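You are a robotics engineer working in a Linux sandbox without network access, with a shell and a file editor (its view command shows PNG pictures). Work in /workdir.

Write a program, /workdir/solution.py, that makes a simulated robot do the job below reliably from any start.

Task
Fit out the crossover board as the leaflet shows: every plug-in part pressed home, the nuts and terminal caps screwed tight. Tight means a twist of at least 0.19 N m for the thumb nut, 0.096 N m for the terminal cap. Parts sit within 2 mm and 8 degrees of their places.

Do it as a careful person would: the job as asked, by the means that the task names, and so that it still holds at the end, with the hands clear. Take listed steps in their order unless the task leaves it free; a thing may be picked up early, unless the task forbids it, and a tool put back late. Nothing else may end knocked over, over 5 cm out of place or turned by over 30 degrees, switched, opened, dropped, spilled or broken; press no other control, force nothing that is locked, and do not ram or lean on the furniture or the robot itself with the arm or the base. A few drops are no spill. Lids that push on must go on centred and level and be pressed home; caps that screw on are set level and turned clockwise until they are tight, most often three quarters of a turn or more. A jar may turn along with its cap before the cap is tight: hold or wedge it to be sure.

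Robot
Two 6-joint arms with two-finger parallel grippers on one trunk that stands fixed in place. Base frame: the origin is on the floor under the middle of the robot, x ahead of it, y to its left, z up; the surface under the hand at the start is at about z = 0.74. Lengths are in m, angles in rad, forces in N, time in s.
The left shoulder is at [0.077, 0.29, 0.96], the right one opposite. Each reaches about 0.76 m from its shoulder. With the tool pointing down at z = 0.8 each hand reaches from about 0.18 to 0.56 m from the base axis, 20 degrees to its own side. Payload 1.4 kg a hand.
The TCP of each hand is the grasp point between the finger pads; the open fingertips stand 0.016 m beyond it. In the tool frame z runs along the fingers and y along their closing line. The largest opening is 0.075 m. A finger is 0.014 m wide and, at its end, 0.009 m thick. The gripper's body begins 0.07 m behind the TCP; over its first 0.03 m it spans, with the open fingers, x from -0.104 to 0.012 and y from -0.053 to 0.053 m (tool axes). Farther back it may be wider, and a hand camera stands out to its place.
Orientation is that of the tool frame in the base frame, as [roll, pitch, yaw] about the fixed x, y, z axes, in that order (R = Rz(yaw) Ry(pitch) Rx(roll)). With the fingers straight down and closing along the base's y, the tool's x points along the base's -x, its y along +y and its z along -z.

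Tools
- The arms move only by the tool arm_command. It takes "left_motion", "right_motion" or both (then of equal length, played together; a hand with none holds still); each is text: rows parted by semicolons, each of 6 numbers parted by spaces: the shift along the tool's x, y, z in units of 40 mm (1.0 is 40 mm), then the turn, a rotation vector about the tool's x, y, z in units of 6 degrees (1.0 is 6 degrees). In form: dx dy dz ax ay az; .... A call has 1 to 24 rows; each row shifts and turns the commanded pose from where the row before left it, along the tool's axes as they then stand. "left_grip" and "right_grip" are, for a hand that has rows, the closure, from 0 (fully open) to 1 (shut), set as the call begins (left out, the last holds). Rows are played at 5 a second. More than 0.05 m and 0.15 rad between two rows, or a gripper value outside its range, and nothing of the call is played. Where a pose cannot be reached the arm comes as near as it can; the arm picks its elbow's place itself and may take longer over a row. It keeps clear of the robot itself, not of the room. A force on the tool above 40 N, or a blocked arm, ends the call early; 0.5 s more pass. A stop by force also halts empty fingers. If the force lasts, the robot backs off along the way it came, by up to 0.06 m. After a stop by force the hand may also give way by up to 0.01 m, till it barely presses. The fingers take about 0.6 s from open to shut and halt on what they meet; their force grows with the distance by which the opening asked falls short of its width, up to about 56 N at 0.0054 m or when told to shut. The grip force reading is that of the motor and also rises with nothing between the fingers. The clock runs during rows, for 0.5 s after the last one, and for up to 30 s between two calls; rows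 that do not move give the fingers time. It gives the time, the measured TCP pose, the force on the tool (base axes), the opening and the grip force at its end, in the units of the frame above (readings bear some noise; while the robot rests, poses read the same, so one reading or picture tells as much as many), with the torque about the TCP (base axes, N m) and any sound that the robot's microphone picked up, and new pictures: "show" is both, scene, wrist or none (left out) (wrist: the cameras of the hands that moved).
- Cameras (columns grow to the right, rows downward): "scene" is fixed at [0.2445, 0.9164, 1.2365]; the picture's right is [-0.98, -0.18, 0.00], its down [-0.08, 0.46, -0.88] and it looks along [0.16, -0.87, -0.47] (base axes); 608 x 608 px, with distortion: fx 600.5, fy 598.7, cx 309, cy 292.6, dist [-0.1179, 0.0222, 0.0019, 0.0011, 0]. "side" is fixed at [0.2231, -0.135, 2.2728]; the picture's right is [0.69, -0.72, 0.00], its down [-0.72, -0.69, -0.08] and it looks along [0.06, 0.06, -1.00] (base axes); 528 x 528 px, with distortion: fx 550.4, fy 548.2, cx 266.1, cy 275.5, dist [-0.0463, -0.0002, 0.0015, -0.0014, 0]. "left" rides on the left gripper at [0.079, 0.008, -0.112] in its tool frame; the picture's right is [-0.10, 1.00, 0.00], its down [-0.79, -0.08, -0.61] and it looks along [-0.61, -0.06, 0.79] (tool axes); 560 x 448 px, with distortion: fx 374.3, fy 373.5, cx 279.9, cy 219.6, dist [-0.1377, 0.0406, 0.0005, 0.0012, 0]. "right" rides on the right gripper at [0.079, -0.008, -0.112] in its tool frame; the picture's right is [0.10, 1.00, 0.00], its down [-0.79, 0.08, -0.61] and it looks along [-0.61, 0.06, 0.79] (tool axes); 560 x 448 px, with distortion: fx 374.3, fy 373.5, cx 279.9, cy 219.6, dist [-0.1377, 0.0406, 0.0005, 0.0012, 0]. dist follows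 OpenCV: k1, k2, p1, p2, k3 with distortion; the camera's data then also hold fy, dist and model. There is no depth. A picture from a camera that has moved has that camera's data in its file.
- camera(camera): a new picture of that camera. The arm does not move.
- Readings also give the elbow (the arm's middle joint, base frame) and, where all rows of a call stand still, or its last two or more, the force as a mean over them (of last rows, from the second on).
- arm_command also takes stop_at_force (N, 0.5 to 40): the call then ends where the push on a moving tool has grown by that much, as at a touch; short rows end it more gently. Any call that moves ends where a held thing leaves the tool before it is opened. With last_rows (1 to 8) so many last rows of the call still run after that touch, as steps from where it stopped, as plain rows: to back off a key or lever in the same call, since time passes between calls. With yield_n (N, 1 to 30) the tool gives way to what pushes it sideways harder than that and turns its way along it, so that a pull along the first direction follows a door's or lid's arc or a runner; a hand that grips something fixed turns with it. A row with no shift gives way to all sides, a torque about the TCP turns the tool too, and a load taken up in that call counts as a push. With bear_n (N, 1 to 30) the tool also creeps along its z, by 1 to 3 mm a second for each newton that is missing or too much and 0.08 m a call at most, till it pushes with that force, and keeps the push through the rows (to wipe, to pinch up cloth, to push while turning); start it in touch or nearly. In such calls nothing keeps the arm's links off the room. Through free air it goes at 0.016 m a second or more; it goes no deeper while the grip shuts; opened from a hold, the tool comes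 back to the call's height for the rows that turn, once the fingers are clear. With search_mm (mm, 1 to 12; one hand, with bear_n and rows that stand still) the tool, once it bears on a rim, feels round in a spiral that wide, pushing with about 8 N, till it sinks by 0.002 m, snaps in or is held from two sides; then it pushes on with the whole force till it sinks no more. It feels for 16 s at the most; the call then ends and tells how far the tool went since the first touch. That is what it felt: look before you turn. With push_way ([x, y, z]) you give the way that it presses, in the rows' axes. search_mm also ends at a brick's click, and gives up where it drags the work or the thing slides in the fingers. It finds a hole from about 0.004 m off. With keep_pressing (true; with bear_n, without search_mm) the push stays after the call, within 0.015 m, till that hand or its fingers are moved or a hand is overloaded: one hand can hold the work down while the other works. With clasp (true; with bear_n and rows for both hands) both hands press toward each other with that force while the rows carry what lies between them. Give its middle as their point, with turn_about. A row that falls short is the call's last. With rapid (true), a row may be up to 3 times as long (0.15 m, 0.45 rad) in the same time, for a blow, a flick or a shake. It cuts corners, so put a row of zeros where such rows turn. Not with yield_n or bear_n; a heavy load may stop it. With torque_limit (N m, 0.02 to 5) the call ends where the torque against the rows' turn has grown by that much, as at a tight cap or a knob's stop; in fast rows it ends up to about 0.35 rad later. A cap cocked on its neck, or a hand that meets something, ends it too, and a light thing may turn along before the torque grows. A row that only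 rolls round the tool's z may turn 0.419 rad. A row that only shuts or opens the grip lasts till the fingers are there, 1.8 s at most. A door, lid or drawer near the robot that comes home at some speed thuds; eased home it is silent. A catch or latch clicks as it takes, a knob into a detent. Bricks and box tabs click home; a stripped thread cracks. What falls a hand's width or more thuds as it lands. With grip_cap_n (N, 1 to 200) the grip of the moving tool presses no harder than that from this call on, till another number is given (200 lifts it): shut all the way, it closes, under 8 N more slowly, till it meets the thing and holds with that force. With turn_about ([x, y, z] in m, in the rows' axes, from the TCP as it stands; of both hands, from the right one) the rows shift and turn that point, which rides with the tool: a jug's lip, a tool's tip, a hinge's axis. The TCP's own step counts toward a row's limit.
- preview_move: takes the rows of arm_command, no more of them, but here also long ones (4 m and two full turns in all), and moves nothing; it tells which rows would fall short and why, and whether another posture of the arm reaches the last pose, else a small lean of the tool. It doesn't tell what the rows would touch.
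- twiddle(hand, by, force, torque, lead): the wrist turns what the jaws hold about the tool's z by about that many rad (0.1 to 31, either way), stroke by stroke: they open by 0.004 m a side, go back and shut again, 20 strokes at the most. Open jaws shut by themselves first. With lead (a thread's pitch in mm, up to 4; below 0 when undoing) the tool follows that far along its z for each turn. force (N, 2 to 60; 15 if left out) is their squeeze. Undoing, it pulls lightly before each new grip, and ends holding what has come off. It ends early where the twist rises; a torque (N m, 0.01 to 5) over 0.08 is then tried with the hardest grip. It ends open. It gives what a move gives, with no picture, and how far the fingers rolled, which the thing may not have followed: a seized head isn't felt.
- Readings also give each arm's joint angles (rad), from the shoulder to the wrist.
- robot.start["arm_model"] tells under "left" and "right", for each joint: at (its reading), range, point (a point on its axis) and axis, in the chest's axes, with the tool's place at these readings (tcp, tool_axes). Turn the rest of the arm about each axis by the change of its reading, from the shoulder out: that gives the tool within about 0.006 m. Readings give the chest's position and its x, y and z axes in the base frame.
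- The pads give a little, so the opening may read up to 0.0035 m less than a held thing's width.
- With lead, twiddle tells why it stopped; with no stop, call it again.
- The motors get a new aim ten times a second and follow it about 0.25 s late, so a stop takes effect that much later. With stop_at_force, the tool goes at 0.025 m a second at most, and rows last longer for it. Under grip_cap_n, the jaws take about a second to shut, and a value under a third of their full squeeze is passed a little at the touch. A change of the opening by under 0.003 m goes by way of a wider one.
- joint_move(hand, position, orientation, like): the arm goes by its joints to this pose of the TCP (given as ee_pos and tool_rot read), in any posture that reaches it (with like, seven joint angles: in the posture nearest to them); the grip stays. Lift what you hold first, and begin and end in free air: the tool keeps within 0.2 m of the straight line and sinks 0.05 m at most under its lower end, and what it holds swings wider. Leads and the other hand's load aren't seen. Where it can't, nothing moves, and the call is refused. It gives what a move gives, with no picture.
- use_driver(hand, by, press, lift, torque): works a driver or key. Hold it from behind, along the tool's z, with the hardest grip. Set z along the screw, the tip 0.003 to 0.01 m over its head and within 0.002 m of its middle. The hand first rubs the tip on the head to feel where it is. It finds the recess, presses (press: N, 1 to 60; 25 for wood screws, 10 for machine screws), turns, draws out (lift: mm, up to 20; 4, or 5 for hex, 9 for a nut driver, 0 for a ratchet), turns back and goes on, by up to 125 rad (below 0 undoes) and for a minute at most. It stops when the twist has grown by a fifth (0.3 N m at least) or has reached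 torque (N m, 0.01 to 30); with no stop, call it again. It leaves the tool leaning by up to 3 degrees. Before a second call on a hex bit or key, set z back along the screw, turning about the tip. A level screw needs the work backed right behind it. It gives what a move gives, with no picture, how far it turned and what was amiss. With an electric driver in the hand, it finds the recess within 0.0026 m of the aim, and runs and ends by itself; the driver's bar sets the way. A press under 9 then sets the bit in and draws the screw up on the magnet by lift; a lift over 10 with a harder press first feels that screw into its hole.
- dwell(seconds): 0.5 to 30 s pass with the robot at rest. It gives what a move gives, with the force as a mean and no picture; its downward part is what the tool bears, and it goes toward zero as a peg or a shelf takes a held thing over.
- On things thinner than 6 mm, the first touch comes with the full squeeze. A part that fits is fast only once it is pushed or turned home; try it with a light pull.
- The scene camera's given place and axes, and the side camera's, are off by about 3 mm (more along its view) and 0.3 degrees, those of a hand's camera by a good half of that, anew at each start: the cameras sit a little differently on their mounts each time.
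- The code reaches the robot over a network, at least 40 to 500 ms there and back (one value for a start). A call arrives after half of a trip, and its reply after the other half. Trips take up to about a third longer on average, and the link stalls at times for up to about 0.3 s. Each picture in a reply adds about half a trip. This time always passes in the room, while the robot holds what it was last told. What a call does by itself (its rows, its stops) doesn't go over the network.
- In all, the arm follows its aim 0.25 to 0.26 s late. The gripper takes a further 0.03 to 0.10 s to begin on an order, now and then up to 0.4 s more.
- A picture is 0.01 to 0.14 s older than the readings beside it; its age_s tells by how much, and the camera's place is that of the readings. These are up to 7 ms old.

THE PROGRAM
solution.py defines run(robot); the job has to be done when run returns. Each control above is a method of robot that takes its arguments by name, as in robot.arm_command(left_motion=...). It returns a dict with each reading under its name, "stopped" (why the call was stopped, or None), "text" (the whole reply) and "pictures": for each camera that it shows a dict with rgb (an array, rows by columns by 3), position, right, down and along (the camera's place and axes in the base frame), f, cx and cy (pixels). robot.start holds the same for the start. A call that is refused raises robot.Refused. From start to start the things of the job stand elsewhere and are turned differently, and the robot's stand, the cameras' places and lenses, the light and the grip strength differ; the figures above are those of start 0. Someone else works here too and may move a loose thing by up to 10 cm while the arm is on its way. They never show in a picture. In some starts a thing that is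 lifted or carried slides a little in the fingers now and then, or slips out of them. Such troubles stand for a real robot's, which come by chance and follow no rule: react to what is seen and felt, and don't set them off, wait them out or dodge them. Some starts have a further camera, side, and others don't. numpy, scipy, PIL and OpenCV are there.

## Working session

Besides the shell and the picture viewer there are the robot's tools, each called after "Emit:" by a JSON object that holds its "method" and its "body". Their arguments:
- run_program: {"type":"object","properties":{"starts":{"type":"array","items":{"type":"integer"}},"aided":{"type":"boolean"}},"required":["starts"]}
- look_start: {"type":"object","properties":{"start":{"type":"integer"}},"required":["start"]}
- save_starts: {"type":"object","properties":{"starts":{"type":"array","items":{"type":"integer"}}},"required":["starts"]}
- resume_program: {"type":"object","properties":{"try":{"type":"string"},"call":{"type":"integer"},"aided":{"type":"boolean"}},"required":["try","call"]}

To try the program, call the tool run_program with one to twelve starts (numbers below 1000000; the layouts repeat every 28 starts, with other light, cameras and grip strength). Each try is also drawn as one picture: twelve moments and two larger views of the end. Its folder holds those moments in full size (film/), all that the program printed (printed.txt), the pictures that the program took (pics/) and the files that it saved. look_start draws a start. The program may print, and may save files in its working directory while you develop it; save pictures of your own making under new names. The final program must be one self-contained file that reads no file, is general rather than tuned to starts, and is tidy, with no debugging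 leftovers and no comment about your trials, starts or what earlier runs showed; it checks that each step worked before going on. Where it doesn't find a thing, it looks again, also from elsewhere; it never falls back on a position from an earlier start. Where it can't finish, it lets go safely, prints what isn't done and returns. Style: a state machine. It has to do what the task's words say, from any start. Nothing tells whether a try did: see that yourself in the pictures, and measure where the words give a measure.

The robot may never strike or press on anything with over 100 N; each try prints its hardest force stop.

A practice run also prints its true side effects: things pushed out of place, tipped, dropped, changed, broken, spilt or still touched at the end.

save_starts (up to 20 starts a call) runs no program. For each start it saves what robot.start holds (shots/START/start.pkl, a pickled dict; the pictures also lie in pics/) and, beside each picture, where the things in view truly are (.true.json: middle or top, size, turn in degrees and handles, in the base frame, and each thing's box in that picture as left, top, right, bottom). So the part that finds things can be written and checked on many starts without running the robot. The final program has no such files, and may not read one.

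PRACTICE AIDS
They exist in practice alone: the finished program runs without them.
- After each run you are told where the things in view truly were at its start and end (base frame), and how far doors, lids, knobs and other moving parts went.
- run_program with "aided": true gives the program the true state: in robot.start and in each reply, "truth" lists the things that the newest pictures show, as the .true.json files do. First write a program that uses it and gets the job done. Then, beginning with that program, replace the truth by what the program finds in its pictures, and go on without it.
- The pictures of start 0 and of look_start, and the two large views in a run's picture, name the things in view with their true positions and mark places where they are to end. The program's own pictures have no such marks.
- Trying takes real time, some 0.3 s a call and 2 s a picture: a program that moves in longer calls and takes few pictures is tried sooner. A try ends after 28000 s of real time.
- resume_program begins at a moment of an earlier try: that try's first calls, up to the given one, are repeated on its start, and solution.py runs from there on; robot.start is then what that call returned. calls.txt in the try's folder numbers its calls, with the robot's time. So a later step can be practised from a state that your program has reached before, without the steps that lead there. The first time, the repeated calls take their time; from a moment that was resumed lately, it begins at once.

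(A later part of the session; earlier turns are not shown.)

```bash
cd /workdir; grep -n -v -E '^\s*(#[0-9]+ )?(arm_command|camera)' runs/037_start130/log.txt | tail -150 | cut -c1-230
```

```text
288:#490 t1234 cpu54 PICK 
289:!!! PICK: the thumb nut cannot be reached
290:#490 t1234 cpu55 RECOVER 
291:#491 t1238 cpu55 LOCATE thumb nut
292:    short #493 right 8.2 [4.0, -2.0, -14.0, 5.0, 2.0, -5.0]
293:      top [0.8, 0.0, 0.0]
294:    measure thumb nut 2 True [88.6, -172.4, -9.9] up [-0.0, -0.0, 1.0] score 1.29 rough 
295:      top [0.0, 0.0, 0.0]
296:    measure thumb nut 3 True [89.3, -171.9, -4.6] up [-0.19, -0.03, 0.98] score 1.44  
297:#494 t1245 cpu57 PICK 
298:    pick right closing [1.0, 0.0, 0.0] z [0.0, -0.62, -0.78] at [0.0, 10.8, 13.7] down -0.75
299:    refit #496 0.55 [0.4, -0.3, 0.1, 0.0, -0.0, -0.1]
300:    settle #501 [-2.2, -0.3, 0.3]
301:    settle #506 [-1.4, 0.5, -2.9]
302:    took #507 right [26.0, 26.0] 24.6
303:    refit #508 0.64 [-0.2, 0.5, 0.9, -5.6, 0.1, -0.0]
304:      hold 0.48   [0.0, 0.1, -0.1, -0.1, 0.0, -0.0] TRUE [-5.8, -0.4, -4.8] yaw 89 tilt 2 vs 12
305:#508 t1267 cpu57 EXAMINE 
306:    refit #511 0.54 [-0.4, -0.4, -0.1, 1.6, -0.2, -0.0]
307:      hold 0.49   [-0.2, 0.0, -0.0, 0.1, -0.0, 0.0] TRUE [1.5, -1.3, 1.4] yaw 79 tilt 32 vs 40
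308:    refit #511 0.52 [-3.5, -2.1, 0.9, 2.2, -0.7, -0.0]
309:      top [0.0, 0.0, 0.0]
310:      top [0.0, 0.0, 0.0]
311:    refit #514 0.53 [-0.1, -0.7, 0.1, -2.0, -0.0, 0.0]
312:      hold 0.48   [-0.0, -0.1, 0.3, -0.0, -0.0, 0.0] TRUE [1.7, -1.0, 2.0] yaw -88 tilt 53 vs 62
313:    refit #514 0.52 [0.1, -0.5, 1.8, 0.7, 0.2, -0.0]
314:      top [0.0, 0.0, 0.0]
315:      top [0.0, 0.0, 0.0]
316:    refit #517 0.52 [-0.4, 0.3, -0.1, 2.8, -0.4, -0.0]
317:      hold 0.5   [-0.1, 0.1, -0.3, -0.2, -0.0, 0.0] TRUE [1.1, -0.6, -0.3] yaw 82 tilt 78 vs 87
318:    refit #517 0.59 [0.3, -0.7, -0.9, -2.4, -0.0, 0.0]
319:      top [0.0, 0.0, 0.0]
320:      top [0.0, 0.0, 0.0]
321:    examined [-0.2, 0.1, -0.1, -0.1, -0.1, -0.0]
322:#518 t1280 cpu59 DECIDE 
323:#518 t1280 cpu59 FIT 
324:    refit #520 0.52 [0.3, 2.0, -3.6, 0.6, 0.1, -0.0]
325:      hold 0.46   [0.1, 0.0, 0.0, -0.1, 0.0, 0.0] TRUE [-6.0, -0.4, -6.7] yaw 89 tilt 10 vs 0
326:    hover right learned False trim [0.0, 0.0, 0.0, 0.0, 0.0, 0.0] tool z [0.16, 0.59, -0.79]
327:    touch #521 aim [5.0, -0.0, -0.0] got [4.4, -0.3, -0.1] z 13.7 TRUE [-3.6, -1.6, -5.0] yaw 88 tilt 8 vs 0
328:    touch #522 aim [0.0, 0.0, 0.0] got [2.5, 0.7, -0.0] z 14.0 TRUE [-5.2, -0.2, -5.3] yaw 89 tilt 9 vs 1
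329:    touch #523 aim [-1.3, -0.4, 0.0] got [2.4, 0.8, 0.1] z 13.9 TRUE [-5.2, 0.9, -5.2] yaw 89 tilt 9 vs 1
330:    touch #524 aim [-2.9, -0.9, -0.0] got [2.4, 0.3, 0.1] z 14.2 TRUE [-5.4, 0.4, -5.4] yaw 89 tilt 10 vs 1
331:    touch #525 aim [-4.3, -1.1, -0.1] got [1.8, 0.6, 0.2] z 14.0 TRUE [-5.9, 0.9, -5.2] yaw 89 tilt 10 vs 1
332:    touch #526 aim [-4.4, -1.6, -0.2] got [2.5, -0.3, 0.2] z 14.1 TRUE [-5.4, -0.2, -5.3] yaw 89 tilt 10 vs 1
333:    touch #527 aim [-4.4, -1.6, -0.3] got [2.0, 0.1, 0.1] z 14.0 TRUE [-5.7, 0.3, -5.2] yaw 89 tilt 10 vs 1
334:    touch #528 aim [-4.6, -1.7, -0.3] got [1.9, -0.0, 0.2] z 14.2 TRUE [-5.9, 0.2, -5.4] yaw 89 tilt 10 vs 1
335:    touch #529 aim [-4.6, -1.8, -0.4] got [2.8, -0.9, -0.2] z 14.1 TRUE [-5.3, 0.2, -5.4] yaw 88 tilt 10 vs 1
336:    touch #530 aim [-4.6, -1.4, -0.3] got [1.8, -0.5, -0.1] z 14.0 TRUE [-6.1, 0.8, -5.3] yaw 89 tilt 10 vs 1
337:    touch #531 aim [-4.8, -1.3, -0.3] got [1.6, -0.5, -0.1] z 14.0 TRUE [-6.3, 0.9, -5.3] yaw 89 tilt 10 vs 1
338:!!! FIT: the thumb nut does not go in
339:#531 t1323 cpu60 RECOVER 
340:#533 t1326 cpu60 EXAMINE 
341:    refit #536 0.62 [-0.2, -0.5, 0.5, 0.8, -0.2, -0.0]
342:      hold 0.5   [0.0, -0.2, 0.5, 0.0, -0.0, 0.0] TRUE [2.7, 1.4, 6.2] yaw 69 tilt 61 vs 53
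343:    refit #536 0.59 [-0.7, 2.1, 2.5, 3.5, -0.2, -0.0]
344:      top [1.3, 0.0, 0.3]
345:      top [2.2, 0.0, 0.0]
346:    refit #539 0.55 [-0.4, -0.1, -0.1, 2.3, -0.4, -0.0]
347:      hold 0.46   [0.0, 0.1, -0.1, 0.1, -0.0, -0.0] TRUE [1.0, 0.2, 4.7] yaw -90 tilt 19 vs 21
348:    refit #539 0.64 [-0.2, -0.5, 3.5, 0.5, -0.5, -0.0]
349:      top [1.5, 0.0, 0.0]
350:      top [0.0, 0.0, 0.0]
351:    refit #544 0.61 [-0.5, -0.7, 0.1, 0.7, -0.4, -0.0]
352:      hold 0.56   [-0.3, -0.1, 0.3, 0.1, -0.1, -0.0] TRUE [-1.0, -0.3, -3.6] yaw 26 tilt 82 vs 74
353:    refit #544 0.59 [-1.7, -0.8, -0.8, 0.3, 0.2, -0.0]
354:      top [0.5, 0.0, 0.3]
355:      top [3.0, 0.0, 0.0]
356:    examined [-0.3, -0.3, 0.7, 0.2, -0.1, -0.0]
357:#545 t1343 cpu61 DECIDE 
358:#545 t1343 cpu61 FIT 
359:    refit #548 0.65 [-0.1, 0.3, -0.7, 3.4, -0.5, -0.0]
360:      hold 0.54   [-0.1, 0.1, -0.4, 0.2, -0.0, -0.0] TRUE [-4.8, -1.0, -7.3] yaw 87 tilt 6 vs 1
361:    hover right learned False trim [0.0, 0.0, 0.0, 0.0, 0.0, 0.0] tool z [0.15, 0.59, -0.79]
362:    touch #549 aim [5.0, -0.0, 0.0] got [-0.4, -4.3, -0.2] z 17.2 TRUE [-4.3, -0.2, -6.4] yaw 87 tilt 4 vs 2
363:    touch #550 aim [0.0, 0.0, 0.0] got [-2.8, -2.1, -0.0] z 17.5 TRUE [-5.0, 0.5, -6.7] yaw 87 tilt 5 vs 1
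364:    touch #551 aim [1.3, 1.1, 0.0] got [-1.2, -2.4, 0.2] z 17.8 TRUE [-4.5, -0.2, -7.0] yaw 87 tilt 4 vs 1
365:    touch #552 aim [2.1, 2.3, -0.1] got [-1.3, -0.9, 0.0] z 17.8 TRUE [-5.3, 0.2, -7.0] yaw 87 tilt 4 vs 1
366:    touch #553 aim [3.2, 3.1, -0.1] got [-0.2, -1.9, 0.2] z 17.8 TRUE [-4.4, -1.0, -7.0] yaw 87 tilt 4 vs 2
367:    touch #554 aim [3.4, 4.2, -0.2] got [-0.2, -0.0, -0.1] z 17.5 TRUE [-4.9, -0.2, -6.7] yaw 87 tilt 4 vs 1
368:    touch #555 aim [4.4, 4.8, -0.1] got [0.9, 1.1, -0.1] z 17.4 TRUE [-4.6, 0.5, -6.6] yaw 87 tilt 4 vs 1
369:    touch #556 aim [5.3, 3.6, -0.1] got [1.7, 0.5, 0.1] z 17.4 TRUE [-4.0, -0.2, -6.6] yaw 87 tilt 4 vs 1
370:    touch #557 aim [2.6, 4.9, -0.2] got [0.2, 2.2, -0.1] z 17.5 TRUE [-5.0, 0.9, -6.7] yaw 87 tilt 4 vs 1
371:    touch #558 aim [1.0, 4.2, -0.1] got [2.2, 4.1, 0.1] z 13.7 TRUE [-5.6, 0.2, -6.0] yaw 87 tilt 5 vs 0
372:    touch #559 aim [-1.0, 2.6, -0.2] got [2.1, 4.1, -0.1] z 13.9 TRUE [-4.7, 0.1, -6.1] yaw 86 tilt 5 vs 1
373:!!! FIT: the thumb nut does not go in
374:#559 t1386 cpu62 RECOVER 
375:#561 t1389 cpu62 EXAMINE 
376:    short #564 right 6.4 [4.0, -10.0, 5.0, -24.0, 5.0, -10.0]
377:    refit #565 0.72 [0.3, 0.3, -0.0, -0.6, -0.1, 0.0]
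378:      hold 0.7   [0.2, 0.1, -0.2, -0.1, 0.0, 0.0] TRUE [0.0, 2.4, 2.2] yaw -53 tilt 83 vs 87
379:    refit #565 0.69 [1.8, -0.5, -1.0, -1.3, -0.9, 0.0]
380:      top [1.1, 1.5, 0.0]
381:      top [5.2, 0.0, 0.0]
382:    refit #568 0.68 [-0.0, -0.1, 0.0, 0.7, -0.4, -0.0]
383:      hold 0.66   [-0.1, -0.1, 0.1, -0.0, -0.1, 0.0] TRUE [1.3, 2.5, 3.2] yaw -60 tilt 58 vs 54
384:    refit #568 0.68 [1.2, 1.2, -0.5, 0.3, -0.3, -0.0]
385:      top [0.9, 0.0, 0.5]
386:      top [5.3, 0.0, 0.0]
387:    examined [0.2, 0.0, -0.0, -0.1, -0.0, 0.0]
388:#569 t1401 cpu62 DECIDE 
389:#569 t1401 cpu62 FIT 
390:    refit #571 0.79 [0.3, 0.7, -0.4, 2.0, 0.1, -0.0]
391:      hold 0.71   [0.1, 0.2, -0.4, 0.3, -0.1, -0.0] TRUE [-5.3, 1.2, -7.9] yaw 79 tilt 1 vs 1
392:    hover right learned False trim [0.0, 0.0, 0.0, 0.0, 0.0, 0.0] tool z [0.17, 0.6, -0.79]
393:    touch #572 aim [5.0, -0.0, -0.0] got [1.6, -5.2, -0.0] z 17.6 TRUE [-2.2, 0.4, -7.0] yaw 79 tilt 1 vs 2
394:    touch #573 aim [0.0, 0.0, 0.0] got [-1.6, -1.2, -0.1] z 18.0 TRUE [-4.2, 2.1, -7.4] yaw 79 tilt 0 vs 1
395:    touch #574 aim [0.9, 1.0, 0.1] got [-1.2, -1.3, 0.2] z 18.0 TRUE [-3.8, 2.8, -7.4] yaw 79 tilt 1 vs 1
396:    touch #575 aim [1.9, 2.1, -0.0] got [-0.3, -0.7, 0.2] z 17.8 TRUE [-3.8, 2.2, -7.2] yaw 79 tilt 1 vs 1
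397:    touch #576 aim [2.4, 3.0, -0.1] got [-0.2, -0.7, -0.0] z 17.7 TRUE [-3.7, 2.2, -7.1] yaw 79 tilt 1 vs 1
398:    touch #577 aim [2.9, 4.2, -0.1] got [-0.5, -0.1, 0.0] z 17.5 TRUE [-3.9, 2.9, -6.9] yaw 79 tilt 1 vs 2
399:    touch #578 aim [3.8, 4.8, -0.1] got [0.1, 0.0, 0.1] z 17.4 TRUE [-3.2, 2.8, -6.8] yaw 79 tilt 1 vs 2
400:    touch #579 aim [3.9, 5.6, -0.1] got [-0.0, 1.5, -0.0] z 17.6 TRUE [-4.0, 3.2, -7.0] yaw 79 tilt 1 vs 2
401:    touch #580 aim [5.7, 3.9, -0.1] got [3.2, 1.7, -0.2] z 17.2 TRUE [-2.8, 0.6, -6.6] yaw 78 tilt 1 vs 1
402:    touch #581 aim [5.2, 2.1, -0.0] got [2.5, 0.3, 0.1] z 17.5 TRUE [-2.9, 0.5, -6.9] yaw 79 tilt 1 vs 1
403:    touch #582 aim [4.2, 0.4, -0.0] got [1.3, -1.1, -0.3] z 17.6 TRUE [-3.3, 0.4, -7.0] yaw 79 tilt 1 vs 1
404:!!! FIT: the thumb nut does not go in
405:#582 t1439 cpu63 RECOVER 
406:#584 t1442 cpu63 SET_DOWN 
407:    refit #586 0.86 [0.1, -0.0, -0.1, 1.3, 0.3, -0.0]
408:      hold 0.82   [0.0, -0.0, -0.1, 0.3, 0.0, -0.0] TRUE [2.2, 1.8, -2.5] yaw 79 tilt 2 vs 1
409:    release right off [10.5, -87.3, -28.0] tool x [-0.75, 0.2, -0.63] z [0.61, -0.17, -0.77]
410:    laid [14.5, -211.3, -6.0]
411:#590 t1453 cpu64 LOCATE thumb nut
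412:      top [7.6, 0.0, 0.0]
413:    measure thumb nut 2 True [20.0, -211.3, -9.3] up [-0.0, -0.01, 1.0] score 1.66  oriented
414:#592 t1459 cpu64 PICK 
415:    pick right closing [0.87, 0.5, 0.0] z [0.32, -0.55, -0.77] at [-5.3, 9.1, 12.7] down -0.77
416:    refit #593 0.78 [4.5, -5.2, 2.2, 0.2, 0.0, -0.0]
417:!!! PICK: the thumb nut is not where it was
418:#593 t1463 cpu65 RECOVER 
419:#594 t1464 cpu65 LOCATE thumb nut
420:      top [6.9, 0.0, 0.0]
421:    measure thumb nut 2 True [22.6, -210.9, -6.0] up [0.01, -0.0, 1.0] score 1.68  oriented
422:#597 t1470 cpu65 PICK 
423:    pick left closing [0.71, 0.71, -0.0] z [0.45, -0.45, -0.77] at [-7.8, 7.8, 13.5] down -0.77
424:    refit #599 0.8 [-9.8, 3.5, -2.2, 0.1, 0.1, -0.0]
425:!!! PICK: the thumb nut is not where it was
426:#599 t1475 cpu65 RECOVER 
427:#600 t1477 cpu65 LOCATE thumb nut
428:      top [5.7, 0.0, 0.0]
429:    measure thumb nut 2 True [19.9, -209.6, -13.5] up [-0.0, -0.0, 1.0] score 1.43 rough oriented
430:      top [2.7, 0.0, 0.0]
431:    measure thumb nut 3 True [19.9, -209.6, -13.6] up [-0.01, -0.0, 1.0] score 1.39  
432:#604 t1487 cpu67 PICK 
433:    pick right closing [-0.5, 0.87, 0.0] z [0.17, 0.1, -0.98] at [-2.8, -1.6, 16.2] down -0.98
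434:    refit #605 0.82 [6.1, 3.7, 1.0, 0.0, 0.0, 0.0]
435:!!! PICK: the thumb nut is not where it was
436:ABORT
437:end 605 1493.1 67.697955362 340 MB
```

```bash
cd /workdir; sed -n 1,287p runs/037_start130/log.txt | grep -v -E 'top \[|settle|touch' | cut -c1-170 | tail -190
```

```text
#96 t199 cpu18 EXAMINE 
    refit #101 0.69 [0.0, 0.1, 0.8, 1.7, 1.5, 0.0]
      hold 0.62   [-0.2, -0.1, 0.0, 0.2, 0.1, -0.0] TRUE [-2.1, 3.7, 2.1] yaw -2 tilt 85 vs 83
    refit #101 0.71 [2.1, -0.4, 0.1, 1.8, 2.1, 0.0]
    refit #101 0.74 [-0.6, 1.1, 0.3, -0.3, 0.3, -0.0]
      hold 0.71   [-0.1, 0.1, -0.2, -0.2, 0.1, -0.0] TRUE [-3.2, 4.0, 2.4] yaw 0 tilt 85 vs 84
    examined [0.4, -1.1, -0.0, 2.2, 1.5, -0.0]
#101 t211 cpu19 DECIDE 
#101 t211 cpu19 FIT 
    refit #104 0.66 [0.1, -0.2, 1.1, 1.4, 0.7, -0.0]
      hold 0.64   [-0.0, -0.2, 0.3, -0.5, -0.3, -0.0] TRUE [-4.3, 2.1, 2.8] yaw -4 tilt 0 vs 0
    hover left learned True trim [-0.0, -0.2, 0.1, -0.1, 0.0, -0.0] tool z [0.48, -0.12, -0.87]
    release left off [4.5, -0.7, -2.6] tool x [-0.84, 0.23, -0.5] z [0.48, -0.13, -0.87]
    seen large  True 1 0.78 0.91 [0.1, 0.4, -0.5] h 0.0 TRUE [0.8, 0.7, 0.9] yaw -4 tilt 0 vs 0
#111 t238 cpu20 LOCATE medium coil
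    measure medium coil 2 False [124.2, 380.4, 6.3] up [-1.0, 0.0, 0.0] score 0.22 rough oriented
    measure medium coil 3 False [124.2, 380.4, 6.3] up [-1.0, 0.0, 0.0] score 0.22 rough oriented
#115 t246 cpu21 SEARCH medium coil
    short #120 left 6.0 [-4.0, 0.0, -1.0, 6.0, -6.0, -0.0]
    stock 7 [('film c', [203.0, 374.0], 2.4), ('link p', [64.0, 480.0], 2.4), ('box ca', [5.0, 334.0], 2.1), ('medium', [115.0, 394.0], 1.3)]
#123 t262 cpu22 LOCATE medium coil
    measure medium coil 2 False [115.4, 393.9, 6.1] up [-1.0, 0.0, 0.0] score 0.32 rough oriented
    measure medium coil 3 False [115.4, 393.9, 6.1] up [-1.0, 0.0, 0.0] score 0.32 rough oriented
#126 t269 cpu23 SEARCH medium coil
    stock 26 [('small ', [-74.0, -185.0], 2.5), ('thumb ', [91.0, -171.0], 2.5), ('thumb ', [56.0, -373.0], 2.4), ('film c', [-128.0, 223.0], 2.4), ('link p', [65.0, 479.
#161 t355 cpu32 LOCATE medium coil
    measure medium coil 2 True [-34.1, -445.3, -8.8] up [-0.0, 0.0, 1.0] score 1.11 rough oriented
    measure medium coil 3 True [-32.1, -445.2, -2.8] up [-0.0, -0.0, 1.0] score 1.24  oriented
#166 t373 cpu33 PICK 
    pick right closing [0.87, 0.5, 0.0] z [0.32, -0.56, -0.77] at [-4.5, 7.8, 10.7] down -0.77
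    refit #167 0.57 [-7.5, 0.7, -1.3, -0.3, -0.1, 0.0]
!!! PICK: the medium coil is not where it was
#167 t379 cpu34 RECOVER 
#168 t380 cpu34 LOCATE medium coil
    measure medium coil 2 True [-35.1, -444.0, -4.3] up [0.01, -0.02, 1.0] score 1.35  oriented
#170 t385 cpu34 PICK 
    pick right closing [-0.5, 0.87, -0.0] z [0.56, 0.32, -0.77] at [-7.8, -4.5, 10.7] down -0.77
    refit #172 0.59 [-4.6, 1.4, -1.2, -0.1, 0.3, -0.1]
    took #180 right [44.0, 44.0] 42.6
    refit #181 0.62 [1.7, 0.9, 0.8, 2.7, -4.4, 0.0]
      hold 0.66   [0.5, -0.2, 0.8, -0.0, 0.3, -0.0] TRUE [2.7, 0.7, 1.5] yaw -2 tilt 0 vs 1
#181 t404 cpu35 DECIDE 
#181 t404 cpu35 FIT 
    refit #183 0.62 [0.7, 0.3, 0.2, 1.1, -0.8, 0.0]
      hold 0.6   [0.0, 0.1, 0.2, 0.4, -0.2, 0.0] TRUE [-4.9, 2.3, -7.7] yaw -2 tilt 1 vs 0
    hover right learned False trim [0.0, 0.0, 0.0, 0.0, 0.0, 0.0] tool z [0.52, 0.39, -0.76]
!!! FIT: the medium coil does not go in
#193 t447 cpu35 RECOVER 
#195 t450 cpu35 EXAMINE 
    refit #198 0.77 [-0.5, 0.1, 0.4, 1.0, -0.6, 0.0]
      hold 0.71   [-0.0, 0.1, 0.2, 0.4, -0.2, 0.0] TRUE [2.0, 3.3, 7.8] yaw -2 tilt 39 vs 38
    refit #198 0.82 [3.9, -2.0, 5.6, 0.7, -0.3, 0.0]
    examined [-0.0, 0.1, 0.2, 0.4, -0.2, 0.0]
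#198 t454 cpu35 DECIDE 
#198 t454 cpu35 FIT 
    refit #200 0.58 [0.8, 0.6, 0.5, -1.0, 1.7, -0.0]
      hold 0.74   [-0.1, 0.2, -0.1, 0.1, 0.1, 0.0] TRUE [-3.5, 1.4, -7.7] yaw -2 tilt 1 vs 0
    hover right learned False trim [0.0, 0.0, 0.0, 0.0, 0.0, 0.0] tool z [0.51, 0.38, -0.77]
    release right off [5.1, 0.1, 7.3] tool x [-0.61, -0.48, -0.63] z [0.51, 0.37, -0.78]
    seen medium False 1 0.42 0.34 [0.1, -0.3, 1.3] h 0.0 TRUE [1.1, 0.7, 0.9] yaw -2 tilt 0 vs 0
    seen medium True 3 0.86 0.64 [0.6, 0.6, -0.3] h 0.0 TRUE [1.1, 0.7, 0.9] yaw -2 tilt 0 vs 0
#216 t496 cpu36 LOCATE small coil
    measure small coil 2 True [-80.3, -186.9, -7.8] up [0.01, 0.0, 1.0] score 1.4 rough oriented
    measure small coil 3 True [-76.6, -185.8, -7.9] up [0.01, -0.01, 1.0] score 1.46  oriented
#220 t504 cpu38 PICK 
    pick left closing [0.97, 0.26, 0.0] z [0.13, -0.47, -0.87] at [-1.8, 6.9, 12.8] down -0.87
    refit #222 0.65 [-4.5, -2.4, 0.2, 0.1, 0.0, 0.0]
    took #229 left [34.0, 34.0] 32.0
    refit #230 0.69 [-0.0, -0.4, -0.3, -3.0, -1.0, 0.0]
      hold 0.79   [0.0, -0.1, 0.1, 0.3, 0.1, -0.0] TRUE [2.1, 1.7, 0.8] yaw 65 tilt 0 vs 1
#230 t521 cpu38 DECIDE 
#230 t521 cpu38 FIT 
    refit #232 0.67 [0.1, -0.5, -0.5, -3.9, -0.9, -0.0]
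      hold 0.78   [-0.0, 0.0, 0.0, 0.3, 0.1, 0.0] TRUE [0.4, 0.7, 1.7] yaw 65 tilt 1 vs 0
    hover left learned True trim [-0.4, -1.2, -0.0, 0.1, -0.1, 0.0] tool z [0.42, -0.25, -0.87]
    release left off [1.1, -0.2, -0.3] tool x [-0.75, 0.44, -0.5] z [0.43, -0.25, -0.87]
    seen small  True 1 0.64 0.42 [0.2, 0.5, -0.3] h 0.0 TRUE [2.2, 0.5, 0.9] yaw 64 tilt 0 vs 0
#238 t539 cpu39 LOCATE thumb nut
    measure thumb nut 2 False [91.4, -171.2, -8.7] up [0.0, 0.0, 1.0] score 1.45  oriented
    measure thumb nut 3 True [90.8, -170.9, -8.3] up [-0.18, 0.02, 0.98] score 1.46  
#242 t549 cpu40 PICK 
    pick right closing [-0.0, -1.0, 0.0] z [-0.49, 0.0, -0.87] at [8.2, -0.0, 14.3] down -0.77
    refit #243 0.43 [0.3, -1.1, -0.0, -0.1, 0.1, 0.1]
!!! PICK: the fingers have met something
#255 t569 cpu41 RECOVER 
#257 t572 cpu41 LOCATE thumb nut
    measure thumb nut 2 True [55.1, -372.6, -6.9] up [0.01, 0.01, 1.0] score 1.74  oriented
#260 t577 cpu41 PICK 
    pick right closing [0.97, -0.26, 0.0] z [-0.0, -0.01, -1.0] at [0.0, 0.1, 14.5] down -1.0
    refit #262 0.75 [1.5, -2.6, 0.2, 0.1, -0.1, 0.1]
    took #266 right [26.0, 26.0] 24.4
    refit #267 0.75 [0.3, 0.2, 1.1, 2.7, -0.7, -0.0]
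      hold 0.66   [0.3, -0.4, 0.3, 0.1, 0.0, 0.0] TRUE [-5.1, 2.7, -0.9] yaw 50 tilt 0 vs 1
#267 t592 cpu42 SET_DOWN 
    refit #270 0.72 [0.0, 0.5, 0.5, 2.8, -0.7, 0.0]
      hold 0.66   [-0.0, 0.0, 0.0, 0.1, 0.0, -0.0] TRUE [-2.7, -3.3, 1.8] yaw 49 tilt 2 vs 0
    release right off [-69.8, -25.0, -31.7] tool x [0.87, -0.5, -0.01] z [-0.02, 0.0, -1.0]
    laid [-131.8, -10.0, -9.7]
#274 t609 cpu43 LOCATE thumb nut
    measure thumb nut 2 True [-136.2, -12.8, -9.8] up [0.0, 0.01, 1.0] score 1.47  oriented
#279 t619 cpu43 PICK 
    pick left closing [0.0, 1.0, -0.0] z [0.34, -0.0, -0.94] at [-5.6, 0.0, 15.5] down -0.94
    refit #280 0.8 [0.0, 0.0, 0.0, -0.1, 0.0, 0.0]
    took #283 left [26.0, 26.0] 24.2
    refit #284 0.79 [0.0, 0.0, 0.0, -0.1, 1.0, 0.0]
      hold 0.78   [0.1, 0.0, 0.1, -0.0, 0.1, -0.0] TRUE [0.9, 0.0, 1.2] yaw -57 tilt 1 vs 0
#284 t629 cpu44 DECIDE 
#284 t629 cpu44 FIT 
    refit #285 0.83 [0.3, 0.0, -0.4, -0.2, 0.6, 0.0]
      hold 0.82   [0.0, 0.1, -0.0, -0.1, 0.1, 0.0] TRUE [0.7, -0.5, 1.6] yaw -57 tilt 0 vs 0
    hover left learned False trim [0.0, 0.0, 0.0, 0.0, 0.0, 0.0] tool z [0.21, 0.28, -0.94]
    swing #288 left 135.0 got 134.7 z 37.8 tilt -0.94 op 24.2 
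    release left off [0.4, -0.5, 5.7] tool x [-0.12, 0.93, -0.35] z [0.05, -0.35, -0.94]
    seen thumb  True 1 0.79 0.94 [0.1, 0.1, 0.4] h 5.0 TRUE [1.0, 0.4, 1.4] yaw -10 tilt 0 vs 0
#291 t651 cpu44 TIGHTEN thumb nut
    seen thumb  True 2 0.87 0.97 [0.1, 0.2, 0.7] h 5.0 TRUE [0.9, 0.5, 1.4] yaw -10 tilt 0 vs 0
    swing #302 left 150.0 got 150.0 z 37.5 tilt -0.91 op 24.7 
    swing #328 left 150.0 got 87.5 z 33.2 tilt -0.91 op 24.8 stopped
    swing #330 left 40.0 got 109.2 z 33.2 tilt -0.91 op 24.2 stopped
    swing #331 left 40.0 got 110.9 z 33.2 tilt -0.91 op 24.1 stopped
      wrench #331 True 0.4
    seen thumb  True 1 0.77 0.91 [0.0, 0.1, -0.1] h 0.0 TRUE [0.8, 0.5, 0.4] yaw -34 tilt 0 vs 0
#333 t820 cpu45 LOCATE thumb nut
    measure thumb nut 2 True [-55.5, -319.6, -12.3] up [-0.0, 0.0, 1.0] score 1.44 rough 
    measure thumb nut 3 True [-54.1, -319.0, -15.2] up [0.0, 0.0, 1.0] score 1.34  oriented
#339 t830 cpu47 PICK 
    pick right closing [1.0, 0.0, 0.0] z [0.0, -0.0, -1.0] at [0.0, 0.0, 16.5] down -1.0
    refit #341 0.67 [2.4, 0.7, 0.0, 0.1, 0.1, 0.1]
    took #350 right [26.0, 26.0] 24.6
    refit #351 0.68 [0.2, -0.8, 2.2, 1.2, 0.2, 0.0]
      hold 0.5   [0.4, -1.1, 0.7, 0.0, 0.1, 0.0] TRUE [-2.7, -3.6, 6.7] yaw -33 tilt 0 vs 1
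#351 t852 cpu47 SET_DOWN 
    refit #353 0.75 [-0.4, -0.0, 1.1, 1.2, -0.3, -0.0]
      hold 0.71   [-0.3, -0.5, 0.4, 0.0, -0.0, -0.0] TRUE [-5.3, 0.7, 4.2] yaw -32 tilt 1 vs 0
    release right off [3.4, -109.2, -32.4] tool x [-0.5, 0.87, -0.02] z [0.0, -0.02, -1.0]
    laid [-58.6, -214.2, -12.4]
#357 t865 cpu48 LOCATE thumb nut
    measure thumb nut 2 True [-63.6, -212.2, -10.0] up [0.01, -0.0, 1.0] score 1.55  oriented
#359 t868 cpu49 PICK 
    pick left closing [0.71, 0.71, -0.0] z [0.35, -0.35, -0.87] at [-5.8, 5.8, 14.4] down -0.87
    refit #361 0.83 [-2.6, -0.9, -0.1, -0.0, 0.1, 0.1]
    took #370 left [26.0, 26.0] 24.1
    refit #371 0.8 [-0.0, -0.1, 0.4, 0.7, 1.0, 0.0]
      hold 0.75   [0.1, -0.2, 0.4, 0.1, 0.2, -0.0] TRUE [2.3, 1.7, 1.1] yaw 0 tilt 0 vs 0
#371 t885 cpu49 DECIDE 
#371 t885 cpu49 SET_DOWN 
    refit #373 0.76 [-0.2, 0.4, -0.1, 1.5, 1.5, 0.0]
      hold 0.65   [-0.0, 0.0, -0.1, 0.2, 0.2, 0.0] TRUE [0.7, 0.2, 0.7] yaw -1 tilt 1 vs 1
    release left off [-70.7, 2.2, -32.0] tool x [-0.83, -0.23, -0.5] z [0.48, 0.14, -0.87]
    laid [-132.7, 17.2, -10.0]
#377 t896 cpu50 LOCATE thumb nut
    measure thumb nut 2 True [-132.7, 17.5, -9.8] up [0.01, -0.0, 1.0] score 1.79  oriented
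#379 t901 cpu50 PICK 
    pick left closing [-0.26, 0.97, 0.0] z [0.48, 0.13, -0.87] at [-7.9, -2.1, 14.3] down -0.87
    refit #380 0.77 [0.1, 0.1, 0.0, -0.0, 0.0, 0.1]
    took #388 left [26.0, 26.0] 24.0
    refit #389 0.7 [-0.3, -0.1, 0.4, -0.6, 1.6, 0.0]
      hold 0.65   [0.2, 0.0, 0.3, -0.0, 0.1, -0.0] TRUE [0.4, -0.4, 0.8] yaw 61 tilt 0 vs 0
#389 t915 cpu51 DECIDE 
#389 t915 cpu51 FIT 
    short #391 left 6.6 [-1.0, 28.0, -42.0, 14.0, 6.0, -2.0]
    refit #391 0.85 [0.2, 0.1, -0.2, -0.4, 1.0, 0.0]
      hold 0.84   [0.0, 0.0, -0.0, -0.1, 0.2, 0.0] TRUE [0.4, -0.0, 1.1] yaw 62 tilt 0 vs 1
    hover left learned True trim [-0.0, 0.1, -0.1, -0.0, 0.1, 0.0] tool z [0.39, 0.31, -0.87]
    swing #402 left 120.0 got 119.7 z 33.9 tilt -0.87 op 24.0 
    release left off [-0.1, -0.6, 5.9] tool x [-0.12, 0.86, -0.49] z [0.07, -0.49, -0.87]
    seen thumb  True 1 0.75 0.9 [0.2, 0.1, 0.5] h 5.0 TRUE [1.0, 0.5, 1.4] yaw -59 tilt 0 vs 0
#405 t971 cpu51 TIGHTEN thumb nut
    seen thumb  True 2 0.81 0.89 [0.1, 0.3, 1.1] h 5.0 TRUE [1.0, 0.5, 1.4] yaw -59 tilt 0 vs 0
    swing #417 left 105.0 got 105.0 z 33.5 tilt -0.91 op 25.5 
    #455 [] stopped in row 15 (left hand): the held thing left the tool; the commanded pose is now the measured one
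    swing #455 left 105.0 got 103.6 z 29.1 tilt -0.91 op 0.1 stopped
!!! TIGHTEN: the thumb nut is not on its stud
#455 t1165 cpu52 RECOVER 
#458 t1169 cpu52 TIGHTEN thumb nut
    seen thumb  True 2 0.79 0.85 [-0.1, 0.2, -0.4] h 0.6 TRUE [1.0, 0.5, -0.1] yaw 52 tilt 0 vs 0
    swing #472 left 105.0 got 28.8 z 29.1 tilt -0.91 op 24.6 stopped
    swing #475 left 40.0 got 66.3 z 29.1 tilt -0.91 op 23.4 
    #476 [] stopped in row 14 (left hand): the held thing left the tool; the commanded pose is now the measured one
    swing #476 left 38.7 got 85.1 z 29.1 tilt -0.91 op 0.0 stopped
    swing #477 left 19.9 got 103.7 z 29.1 tilt -0.91 op 0.0 
      wrench #477 False 0.4
    swing #479 left 105.0 got 29.0 z 28.8 tilt -0.91 op 25.2 stopped
    swing #481 left 40.0 got 29.3 z 28.8 tilt -0.91 op 24.4 stopped
    swing #482 left 40.0 got 29.5 z 28.8 tilt -0.91 op 24.4 stopped
      wrench #482 True 0.36
    seen thumb  True 1 0.84 0.92 [0.0, 0.0, -0.2] h 0.0 TRUE [1.0, 0.5, 0.4] yaw 49 tilt 0 vs 0
#484 t1225 cpu52 LOCATE thumb nut
    measure thumb nut 2 True [86.3, -172.3, -8.5] up [-0.01, 0.0, 1.0] score 1.52 rough 
    measure thumb nut 3 True [91.2, -171.8, -16.2] up [-0.0, 0.0, 1.0] score 1.49  oriented
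```

```bash
cd /workdir; cat src/h_rig.py src/d_calib.py
```

```text
from g_space import *
import re


# ----------------------------------------------------------------- the arms

STICTION = np.array([3.0, 7.0, 5.0, 4.0, 4.5, 4.5]) * 1e-3
STIFFNESS = np.array([80, 80, 80, 10, 10, 10.0])
ROW_UNITS = np.repeat([40, 6 * DEG], 3)
ROW_SHIFT, ROW_TURN = 42.0, 0.135


class Trouble(Exception):
    """A step did not work out."""


class Arm:
    """One arm: its readings, the aim that its motors hold, and what it carries.

    Adrift means that the controller has changed the aim by itself, so that it is only roughly known; the record of it
    also wanders a little with each move since the arm was last anchored."""

    def __init__(self, side, calibration, reply):
        self.side, self.calibration = side, calibration
        self.joints = self.aim = inverse(inv(ARM_BASE[side]) @ read_pose(reply, side))
        self.heading = self.sense = np.zeros(6)
        self.trim = np.eye(4)
        self.load = self.clear_opening = None
        self.adrift, self.moves = False, 0
        self.read(reply)

    def read(self, reply):
        joints = inverse(inv(ARM_BASE[self.side]) @ read_pose(reply, self.side))
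        self.sense = np.clip(self.sense + self.heading * np.abs(joints - self.joints) / 0.003, -1, 1)
        self.joints, self.readings = joints, list(reply[self.side + '_joint angles'])
        self.opening = 1000 * reply[self.side + '_grip_width']
        self.force = np.array(reply.get(self.side + '_mean force', reply[self.side + '_wrist_force']), float)

    def aim_through(self, aims):
        """The rows of arm_command that take the motors through these aims."""
        aims = np.vstack([self.aim, aims])
        for step in np.diff(aims, axis=0):
            self.heading = np.where(np.abs(step) > 0.0005, np.sign(step), self.heading)
        self.aim, self.moves = aims[-1], self.moves + 1
        poses = forward(aims)
        rows = untwist(inv(poses[:-1]) @ poses[1:]) / ROW_UNITS
        return ';'.join(' '.join(f'{value:.6f}' for value in row) for row in rows)

    @property
    def pose(self):
        return self.calibration.tool(self.side, self.joints, self.sense) @ self.trim

    @property
    def has_lost_load(self):
        return bool(self.load) and self.opening < 4

    @property
    def mount(self):
        return self.calibration.arms[self.side]['mount']

    @property
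    def hand(self):
        return Hand(self.pose, self.opening)

    def solve(self, pose):
        return self.calibration.joints(self.side, pose @ inv(self.trim))

    def tool(self, joints):
        return self.calibration.tool(self.side, joints)

    @property
    def foot(self):
        return self.calibration.arms[self.side]['foot']

    def posture(self, joints):
        """The angles that the joints truly have at these readings."""
        return inverse(inv(self.foot) @ self.tool(joints))

    def leeway(self, joints):
        """How far the joints keep from the ends of their ranges, both as read and truly."""
        return np.minimum(joint_room(joints), joint_room(self.posture(joints)) + 0.02)

    def links(self, joints):
        return place_balls(self.foot, link_balls(self.posture(joints)))

    def balls(self, joints, opening=None):
        """The whole arm, with what it carries, as balls."""
        hand = hand_balls(self.opening if opening is None else opening)
        if self.load:
            hand = np.vstack([hand, place_balls(self.load.in_hand, part_balls(self.load.kind))])
        return np.concatenate([self.links(joints), place_balls(self.tool(joints), hand)], -2)

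    @staticmethod
    def spares_itself(joints):
        """Whether the hand keeps clear of its own arm, and the wrist of the arm's base."""
        links = link_balls(joints)
        return ((ball_gaps(place_balls(forward(joints), BODY_BALLS[[0, 2, -1]]), links[:, :6]) > 5)
                & (links[:, 6, 0] * np.cos(joints[:, 0]) + links[:, 6, 1] * np.sin(joints[:, 0]) > 90))

    def can_take(self, joints, room=0.05):
        """Whether the joints are in range, with the hand clear of its own arm."""
        fine = joint_room(joints) > room
        fine[fine] = self.leeway(joints[fine]) > room
        fine[fine] = self.spares_itself(joints[fine])
        return fine

    def strain(self, joints, point, force, torque=(0, 0, 0)):
        """How far beyond the joints the motors have to aim for a force (N) at a point of the tool, and a torque (N m)."""
        poses = self.tool(joints[..., None, :] + 1e-4 * np.vstack([np.zeros(6), np.eye(6)])) @ shift(point)
        moves = untwist(inv(poses[..., :1, :, :]) @ poses[..., 1:, :, :]) / 1e-4
        axes = np.swapaxes(poses[..., 0, :3, :3], -1, -2)
        wrench = np.concatenate([axes @ np.multiply(force, 1e-3)[..., None], axes @ np.asarray(torque, float)[..., None]], -2)
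        return (moves @ wrench)[..., 0] / STIFFNESS

    def sag(self, joints):
        """How far beyond the joints the motors have to aim to bear what the hand holds."""
        if not (self.load and self.load.kind.weight):
            return 0 * joints
        return self.strain(joints, self.load.in_hand[:3, 3], self.load.kind.weight * EZ)

    @property
    def slack(self):
        """By how much friction, or a touch, keeps the joints from the aim."""
        return self.aim - self.joints - self.sag(self.joints)

    @property
    def overreach(self):
        """The part of the slack that friction cannot account for."""
        return self.slack - np.clip(self.slack, -2 * STICTION, 2 * STICTION)

    @property
    def is_at_aim(self):
        return np.abs(self.overreach).max() < 0.003

    def aims(self, path):
        """Aims that draw the joints along the path in spite of their friction and their load."""
        slack, aims = self.slack - self.overreach, []
        for joints, step in zip(path, np.diff(np.vstack([self.joints, path]), axis=0)):
            slack = np.clip(slack + 1.5 * step, np.minimum(slack, -STICTION), np.maximum(slack, STICTION))
            aims.append(joints + slack)
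        return np.array(aims) + self.sag(path)


def pace(paths, speed=1.0):
    """Dense joint paths of any lengths as rows of one length that start and end gently."""
    fine = np.linspace(0, 1, 100)

    def at(path, shares):
        return np.stack([np.interp(shares, np.linspace(0, 1, len(path)), column) for column in path.T], -1)

    effort = 1e-6
    for path in paths.values():
        poses = forward(at(path, fine))
        steps = untwist(inv(poses[:-1]) @ poses[1:])
        effort = np.maximum(effort, np.maximum(norm(steps[:, :3]) / ROW_SHIFT, norm(steps[:, 3:]) / ROW_TURN))
    spent = np.concatenate([[0], np.cumsum(effort)])
    count = int(spent[-1] / speed * 1.1 + 1.7)
    weights = np.minimum(1, 0.5 * np.minimum(np.arange(count) + 1.2, count - np.arange(count)))
    shares = np.interp(np.cumsum(weights) / weights.sum() * spent[-1], spent, fine)
    return {key: at(path, shares) for key, path in paths.items()}


class Rig:
    """Both arms, moved and read in the board frame."""

    def __init__(self, robot):
        self.robot = robot
        self.calibration = Calibration()
        self.sounds = []
        self.arms = [Arm(side, self.calibration, robot.start) for side in SIDES]

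    def other(self, arm):
        return self.arms[1 - self.arms.index(arm)]

    def call(self, tool, **arguments):
        reply = getattr(self.robot, tool)(**arguments)
        for arm in self.arms:
            arm.read(reply)
        self.sounds += re.findall(r'\w+', ' '.join(re.findall('heard:(.*)', reply['text'])))
        return reply

    def play(self, aims, grips=None, hold=0, show='none', expected=(), **options):
        """Send the motors through the aims; grips are openings in mm. Only the expected reasons may stop them short."""
        aims = {arm: np.vstack([rows] + [rows[-1:]] * hold) for arm, rows in aims.items()}
        count = len(next(iter(aims.values())))
        for first in range(0, count, 24):
            arguments = {arm.side + '_grip': float(np.clip(1 - opening / OPEN, 0, 1)) for arm, opening in (grips or {}).items()}
            before = {arm: arm.aim for arm in aims}
            for arm, rows in aims.items():
                arguments[arm.side + '_motion'] = arm.aim_through(rows[first:first + 24])
            try:
                reply = self.call('arm_command', show=show if first + 24 >= count else 'none', **arguments, **options)
            except self.robot.Refused as refusal:
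                for arm in aims:
                    arm.aim = before[arm]
                raise Trouble(f'a move was refused: {refusal}')
            for arm in aims:
                arm.adrift |= f'{arm.side} hand out of reach' in reply['text']
            if reply['stopped']:
                arrived = 'blocked' in reply['stopped'] and first + 24 >= count and all(arm.is_at_aim for arm in aims)
                for arm in aims:
                    arm.aim, arm.moves = arm.joints.copy(), np.inf
                if not (arrived or any(reason in reply['stopped'] for reason in expected)):
                    raise Trouble('a move was ' + reply['stopped'])
                break
        if any(arm.has_lost_load for arm in self.arms):
            raise Trouble('the part has slipped out of the fingers')
        return reply

    def anchor(self, arm):
        """Give an arm in free air a known aim again, if it needs that."""
        if arm.adrift or arm.moves > 8:
            aim = arm.joints + arm.sag(arm.joints)
            pose = ARM_BASE[arm.side] @ forward(aim)
            try:
                self.call('joint_move', hand=arm.side, position=(pose[:3, 3] / 1000).tolist(), like=arm.readings,
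                          orientation=Rotation.from_matrix(pose[:3, :3]).as_euler('xyz').tolist())
                arm.aim, arm.adrift, arm.moves = aim, False, 0
            except self.robot.Refused:
                arm.aim = arm.aim - arm.overreach * arm.adrift

    def follow(self, paths, speed=1.0, **options):
        """Move the arms together along joint paths."""
        rows = pace({arm: np.vstack([arm.joints + arm.overreach, arm.joints, path]) for arm, path in paths.items()}, speed)
        return self.play({arm: arm.aims(path) for arm, path in rows.items()}, **options)

    def press(self, arm, point, force, torque=(0, 0, 0), rows=3, **options):
        """Stay put, and build up a force at a point of the tool, and a torque."""
        goal = arm.joints + arm.strain(arm.joints, point, force, torque)
        return self.play({arm: np.linspace(arm.aim, goal, rows + 1)[1:]}, hold=2, expected=['blocked'], **options)

    def line(self, arm, pose):
        path = arm.solve(between(arm.pose, pose, 8))
        if arm.leeway(path).min() < -0.02:
            raise Trouble('a pose is out of reach')
        return path

    def slide(self, arm, pose, speed=0.3, **options):
        """Move the tool on a straight line."""
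        return self.follow({arm: self.line(arm, pose)}, speed, **options)

    def settle(self, arm, pose):
        """Nudge the fingertips, by a few mm at a time, to where the tool pose puts them; returns the miss that is left."""
        for allowed in (1, 1, 1.5, 3, np.inf):
            miss = apply(pose, FINGER_TIP * EZ) - apply(arm.pose, FINGER_TIP * EZ)
            if norm(miss) < allowed:
                return miss
            step = arm.solve(shift(0.8 * miss / max(norm(miss) / 4, 1)) @ arm.pose) - arm.solve(arm.pose)
            against = np.clip(arm.slack, -STICTION, STICTION) * (arm.slack * step < 0)
            self.play({arm: (arm.aim + step - against)[None]}, hold=1)

    def grip(self, arm, opening, **options):
        return self.play({arm: arm.aim[None]}, {arm: opening}, **options)

    def view(self, arm, picture):
        view = View(picture, arm.pose @ arm.mount)
        view.free = hand_mask(view, arm.mount, arm.opening + 2 * bool(arm.load))
        view.cover(np.vstack([arm.links(arm.joints)[:6], self.other(arm).balls(self.other(arm).joints)]))
        view.hands = [each.hand for each in self.arms]
        return view

    def learn(self, arm, view, solids):
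        """Look for the board in a fresh view; where it shows, improve the calibration and the view's pose."""
        calibration, side = self.calibration, arm.side
        if view.sees(view.project(PRINT_LINES[:, 2])).sum() < 14:
            return False
        found = track_board(view, solids, np.clip(2 * calibration.doubt(side, arm.joints), 1.5, 8))
        if found is None:
            return False
        pose, information = found[:2]
        calibration.add(side, arm.joints, arm.sense, pose, information)
        calibration.fit(1)
        expected = calibration.camera(side, arm.joints, arm.sense) @ PIVOT
        gain = np.linalg.solve(information + np.linalg.inv(3 * calibration.MISFIT), information)
        view.pose = expected @ twist(gain @ untwist(inv(expected) @ pose @ PIVOT)) @ inv(PIVOT)
        arm.trim = inv(calibration.tool(side, arm.joints, arm.sense)) @ view.pose @ inv(arm.mount)
        view.hands = [each.hand for each in self.arms]
        return True
from c_view import *


# -------------------------------------------------------------- calibration

SIDES = ('left', 'right')
ARM_BASE = {'left': shift([60, 300, 960]), 'right': shift([60, -300, 960])}
MOUNT = {side: frame([-0.0975 * sign, 0.9952, 0], [-0.6094, -0.0597 * sign, 0.7906], [79, 8 * sign, -112])
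         for side, sign in zip(SIDES, (1, -1))}
PIVOT = shift([0, 0, 150])
SEAT_SPREAD = np.array([1.2, 1.2, 2.0, 0.2 * DEG, 0.2 * DEG, 0.2 * DEG])


def read_pose(reply, side):
    pose = shift(1000 * np.asarray(reply[side + '_ee_pos'], float))
    pose[:3, :3] = Rotation.from_euler('xyz', reply[side + '_tool_rot']).as_matrix()
    return pose


class Calibration:
    """What the joints' readings mean in the board frame, fitted to the hand cameras' views of the board.

    The unknowns are the board's place and turn, and for each arm the error of its base, the joints' zeros,
    their sag under the arm's weight, their backlash, and the seat of its camera. The robot has been trued up in
    the middle of its reach, so that there the joints' errors turn the tool but hardly shift it."""

    MIDDLE = inverse(downward([400, 0, -70]))
    ARM_USUAL = DEG * np.concatenate([[0, 0, 0, 0, -0.7, 0], np.zeros(6), [0, 0.07, 0.08, 0.65, 0.8, 0], [-0.12] + [-0.03] * 5,
                                      np.zeros(6)])
    ARM_SPREAD = np.concatenate([[1.5] * 3, DEG * np.array([0.3, 0.5, 0.3]), DEG * np.array([0.8, 0.8, 0.8, 4, 4, 4]),
                                 DEG * np.array([0.01, 0.07, 0.1, 0.25, 0.3, 0.01]), [0.04 * DEG] * 6, SEAT_SPREAD])
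    USUAL = np.concatenate([[425, 0, 756, 0], ARM_USUAL, ARM_USUAL])
    SPREAD = np.concatenate([[70, 70, 4, 4 * DEG], ARM_SPREAD, ARM_SPREAD])
    MISFIT = np.diag(np.array([0.3] * 3 + [0.08 * DEG] * 3) ** 2)

    def __init__(self):
        self.sightings = {side: [] for side in SIDES}
        self.seats = {}
        self.state = np.zeros(len(self.USUAL))
        self.covariance = np.eye(len(self.USUAL))
        self.arms = self.unpack(self.state)

    def unpack(self, state):
        values = self.USUAL + state * self.SPREAD
        to_board = inv(shift(values[..., :3]) @ turn(2, values[..., 3]))
        arms = {'base': to_board}
        for side, v in zip(SIDES, (values[..., 4:34], values[..., 34:])):
            arm = dict(foot=to_board @ ARM_BASE[side], zero=v[..., 6:12], sag=v[..., 12:18], lash=v[..., 18:24],
                       mount=MOUNT[side] @ twist(v[..., 24:]))
            base = twist(v[..., :6])
            drift = base @ forward(self.corrected(arm, self.MIDDLE)) - forward(self.MIDDLE)
            arms[side] = arm | dict(origin=arm['foot'] @ shift(v[..., :3] - drift[..., :3, 3]) @ base)
        return arms

    @staticmethod
    def corrected(arm, joints, sense=0.0):
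        return joints + arm['zero'] + arm['sag'] * weight_torques(joints) + arm['lash'] * sense

    def tool(self, side, joints, sense=0.0, arms=None):
        arm = (arms or self.arms)[side]
        return arm['origin'] @ forward(self.corrected(arm, joints, sense))

    def camera(self, side, joints, sense=0.0, arms=None):
        return self.tool(side, joints, sense, arms) @ (arms or self.arms)[side]['mount']

    def joints(self, side, pose):
        """Readings at which the tool truly has this pose."""
        arm = self.arms[side]
        true = inverse(inv(arm['origin']) @ pose) - arm['zero']
        return true - arm['sag'] * weight_torques(true - arm['sag'] * weight_torques(true))

    def variants(self):
        """The present fit, and one copy of it for a small step in each unknown."""
        steps = np.vstack([np.zeros(len(self.state)), 1e-3 * np.eye(len(self.state))])
        return self.unpack((self.state + steps)[:, None])

    def doubt(self, side, joints):
        """How far (mm) a point ahead of the camera may lie from where it is expected."""
        poses = self.camera(side, joints, 0.0, self.variants())[:, 0] @ shift([0, 0, 220])
        J = (poses[1:, :3, 3] - poses[0, :3, 3]).T / 1e-3
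        return np.sqrt(np.linalg.eigvalsh(J @ self.covariance @ J.T)[-1] + 0.25)

    def add(self, side, joints, sense, pose, information):
        covariance = np.linalg.inv(information + 1e-3 * np.eye(6)) + self.MISFIT
        self.sightings[side].append((joints, sense, inv(pose @ PIVOT), np.linalg.cholesky(np.linalg.inv(covariance)).T))

    def misfits(self, side, arms):
        joints, sense, seen, whiten = (np.array(column) for column in zip(*self.sightings[side]))
        return np.einsum('nij,...nj->...ni', whiten, untwist(seen @ self.camera(side, joints, sense, arms) @ PIVOT))

    def fit(self, rounds=2):
        for _ in range(rounds):
            arms = self.variants()
            matrix, vector = np.eye(len(self.state)), self.state.copy()
            errors = [self.misfits(side, arms) for side in SIDES if self.sightings[side]]
            errors += [untwist(inv(seat) @ arms[side]['mount']) @ whiten.T for side, (seat, whiten) in self.seats.items()]
            for error in errors:
                size = np.mean(error[0] ** 2, -1, keepdims=True)
                error = error / np.sqrt(1 + size / max(4, 4 * np.median(size)))
                J = (error[1:] - error[0]).reshape(len(self.state), -1) / 1e-3
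                matrix += J @ J.T
                vector += J @ error[0].ravel()
            self.covariance = np.linalg.inv(matrix)
            self.state = self.state - self.covariance @ vector
        self.arms = self.unpack(self.state)
```

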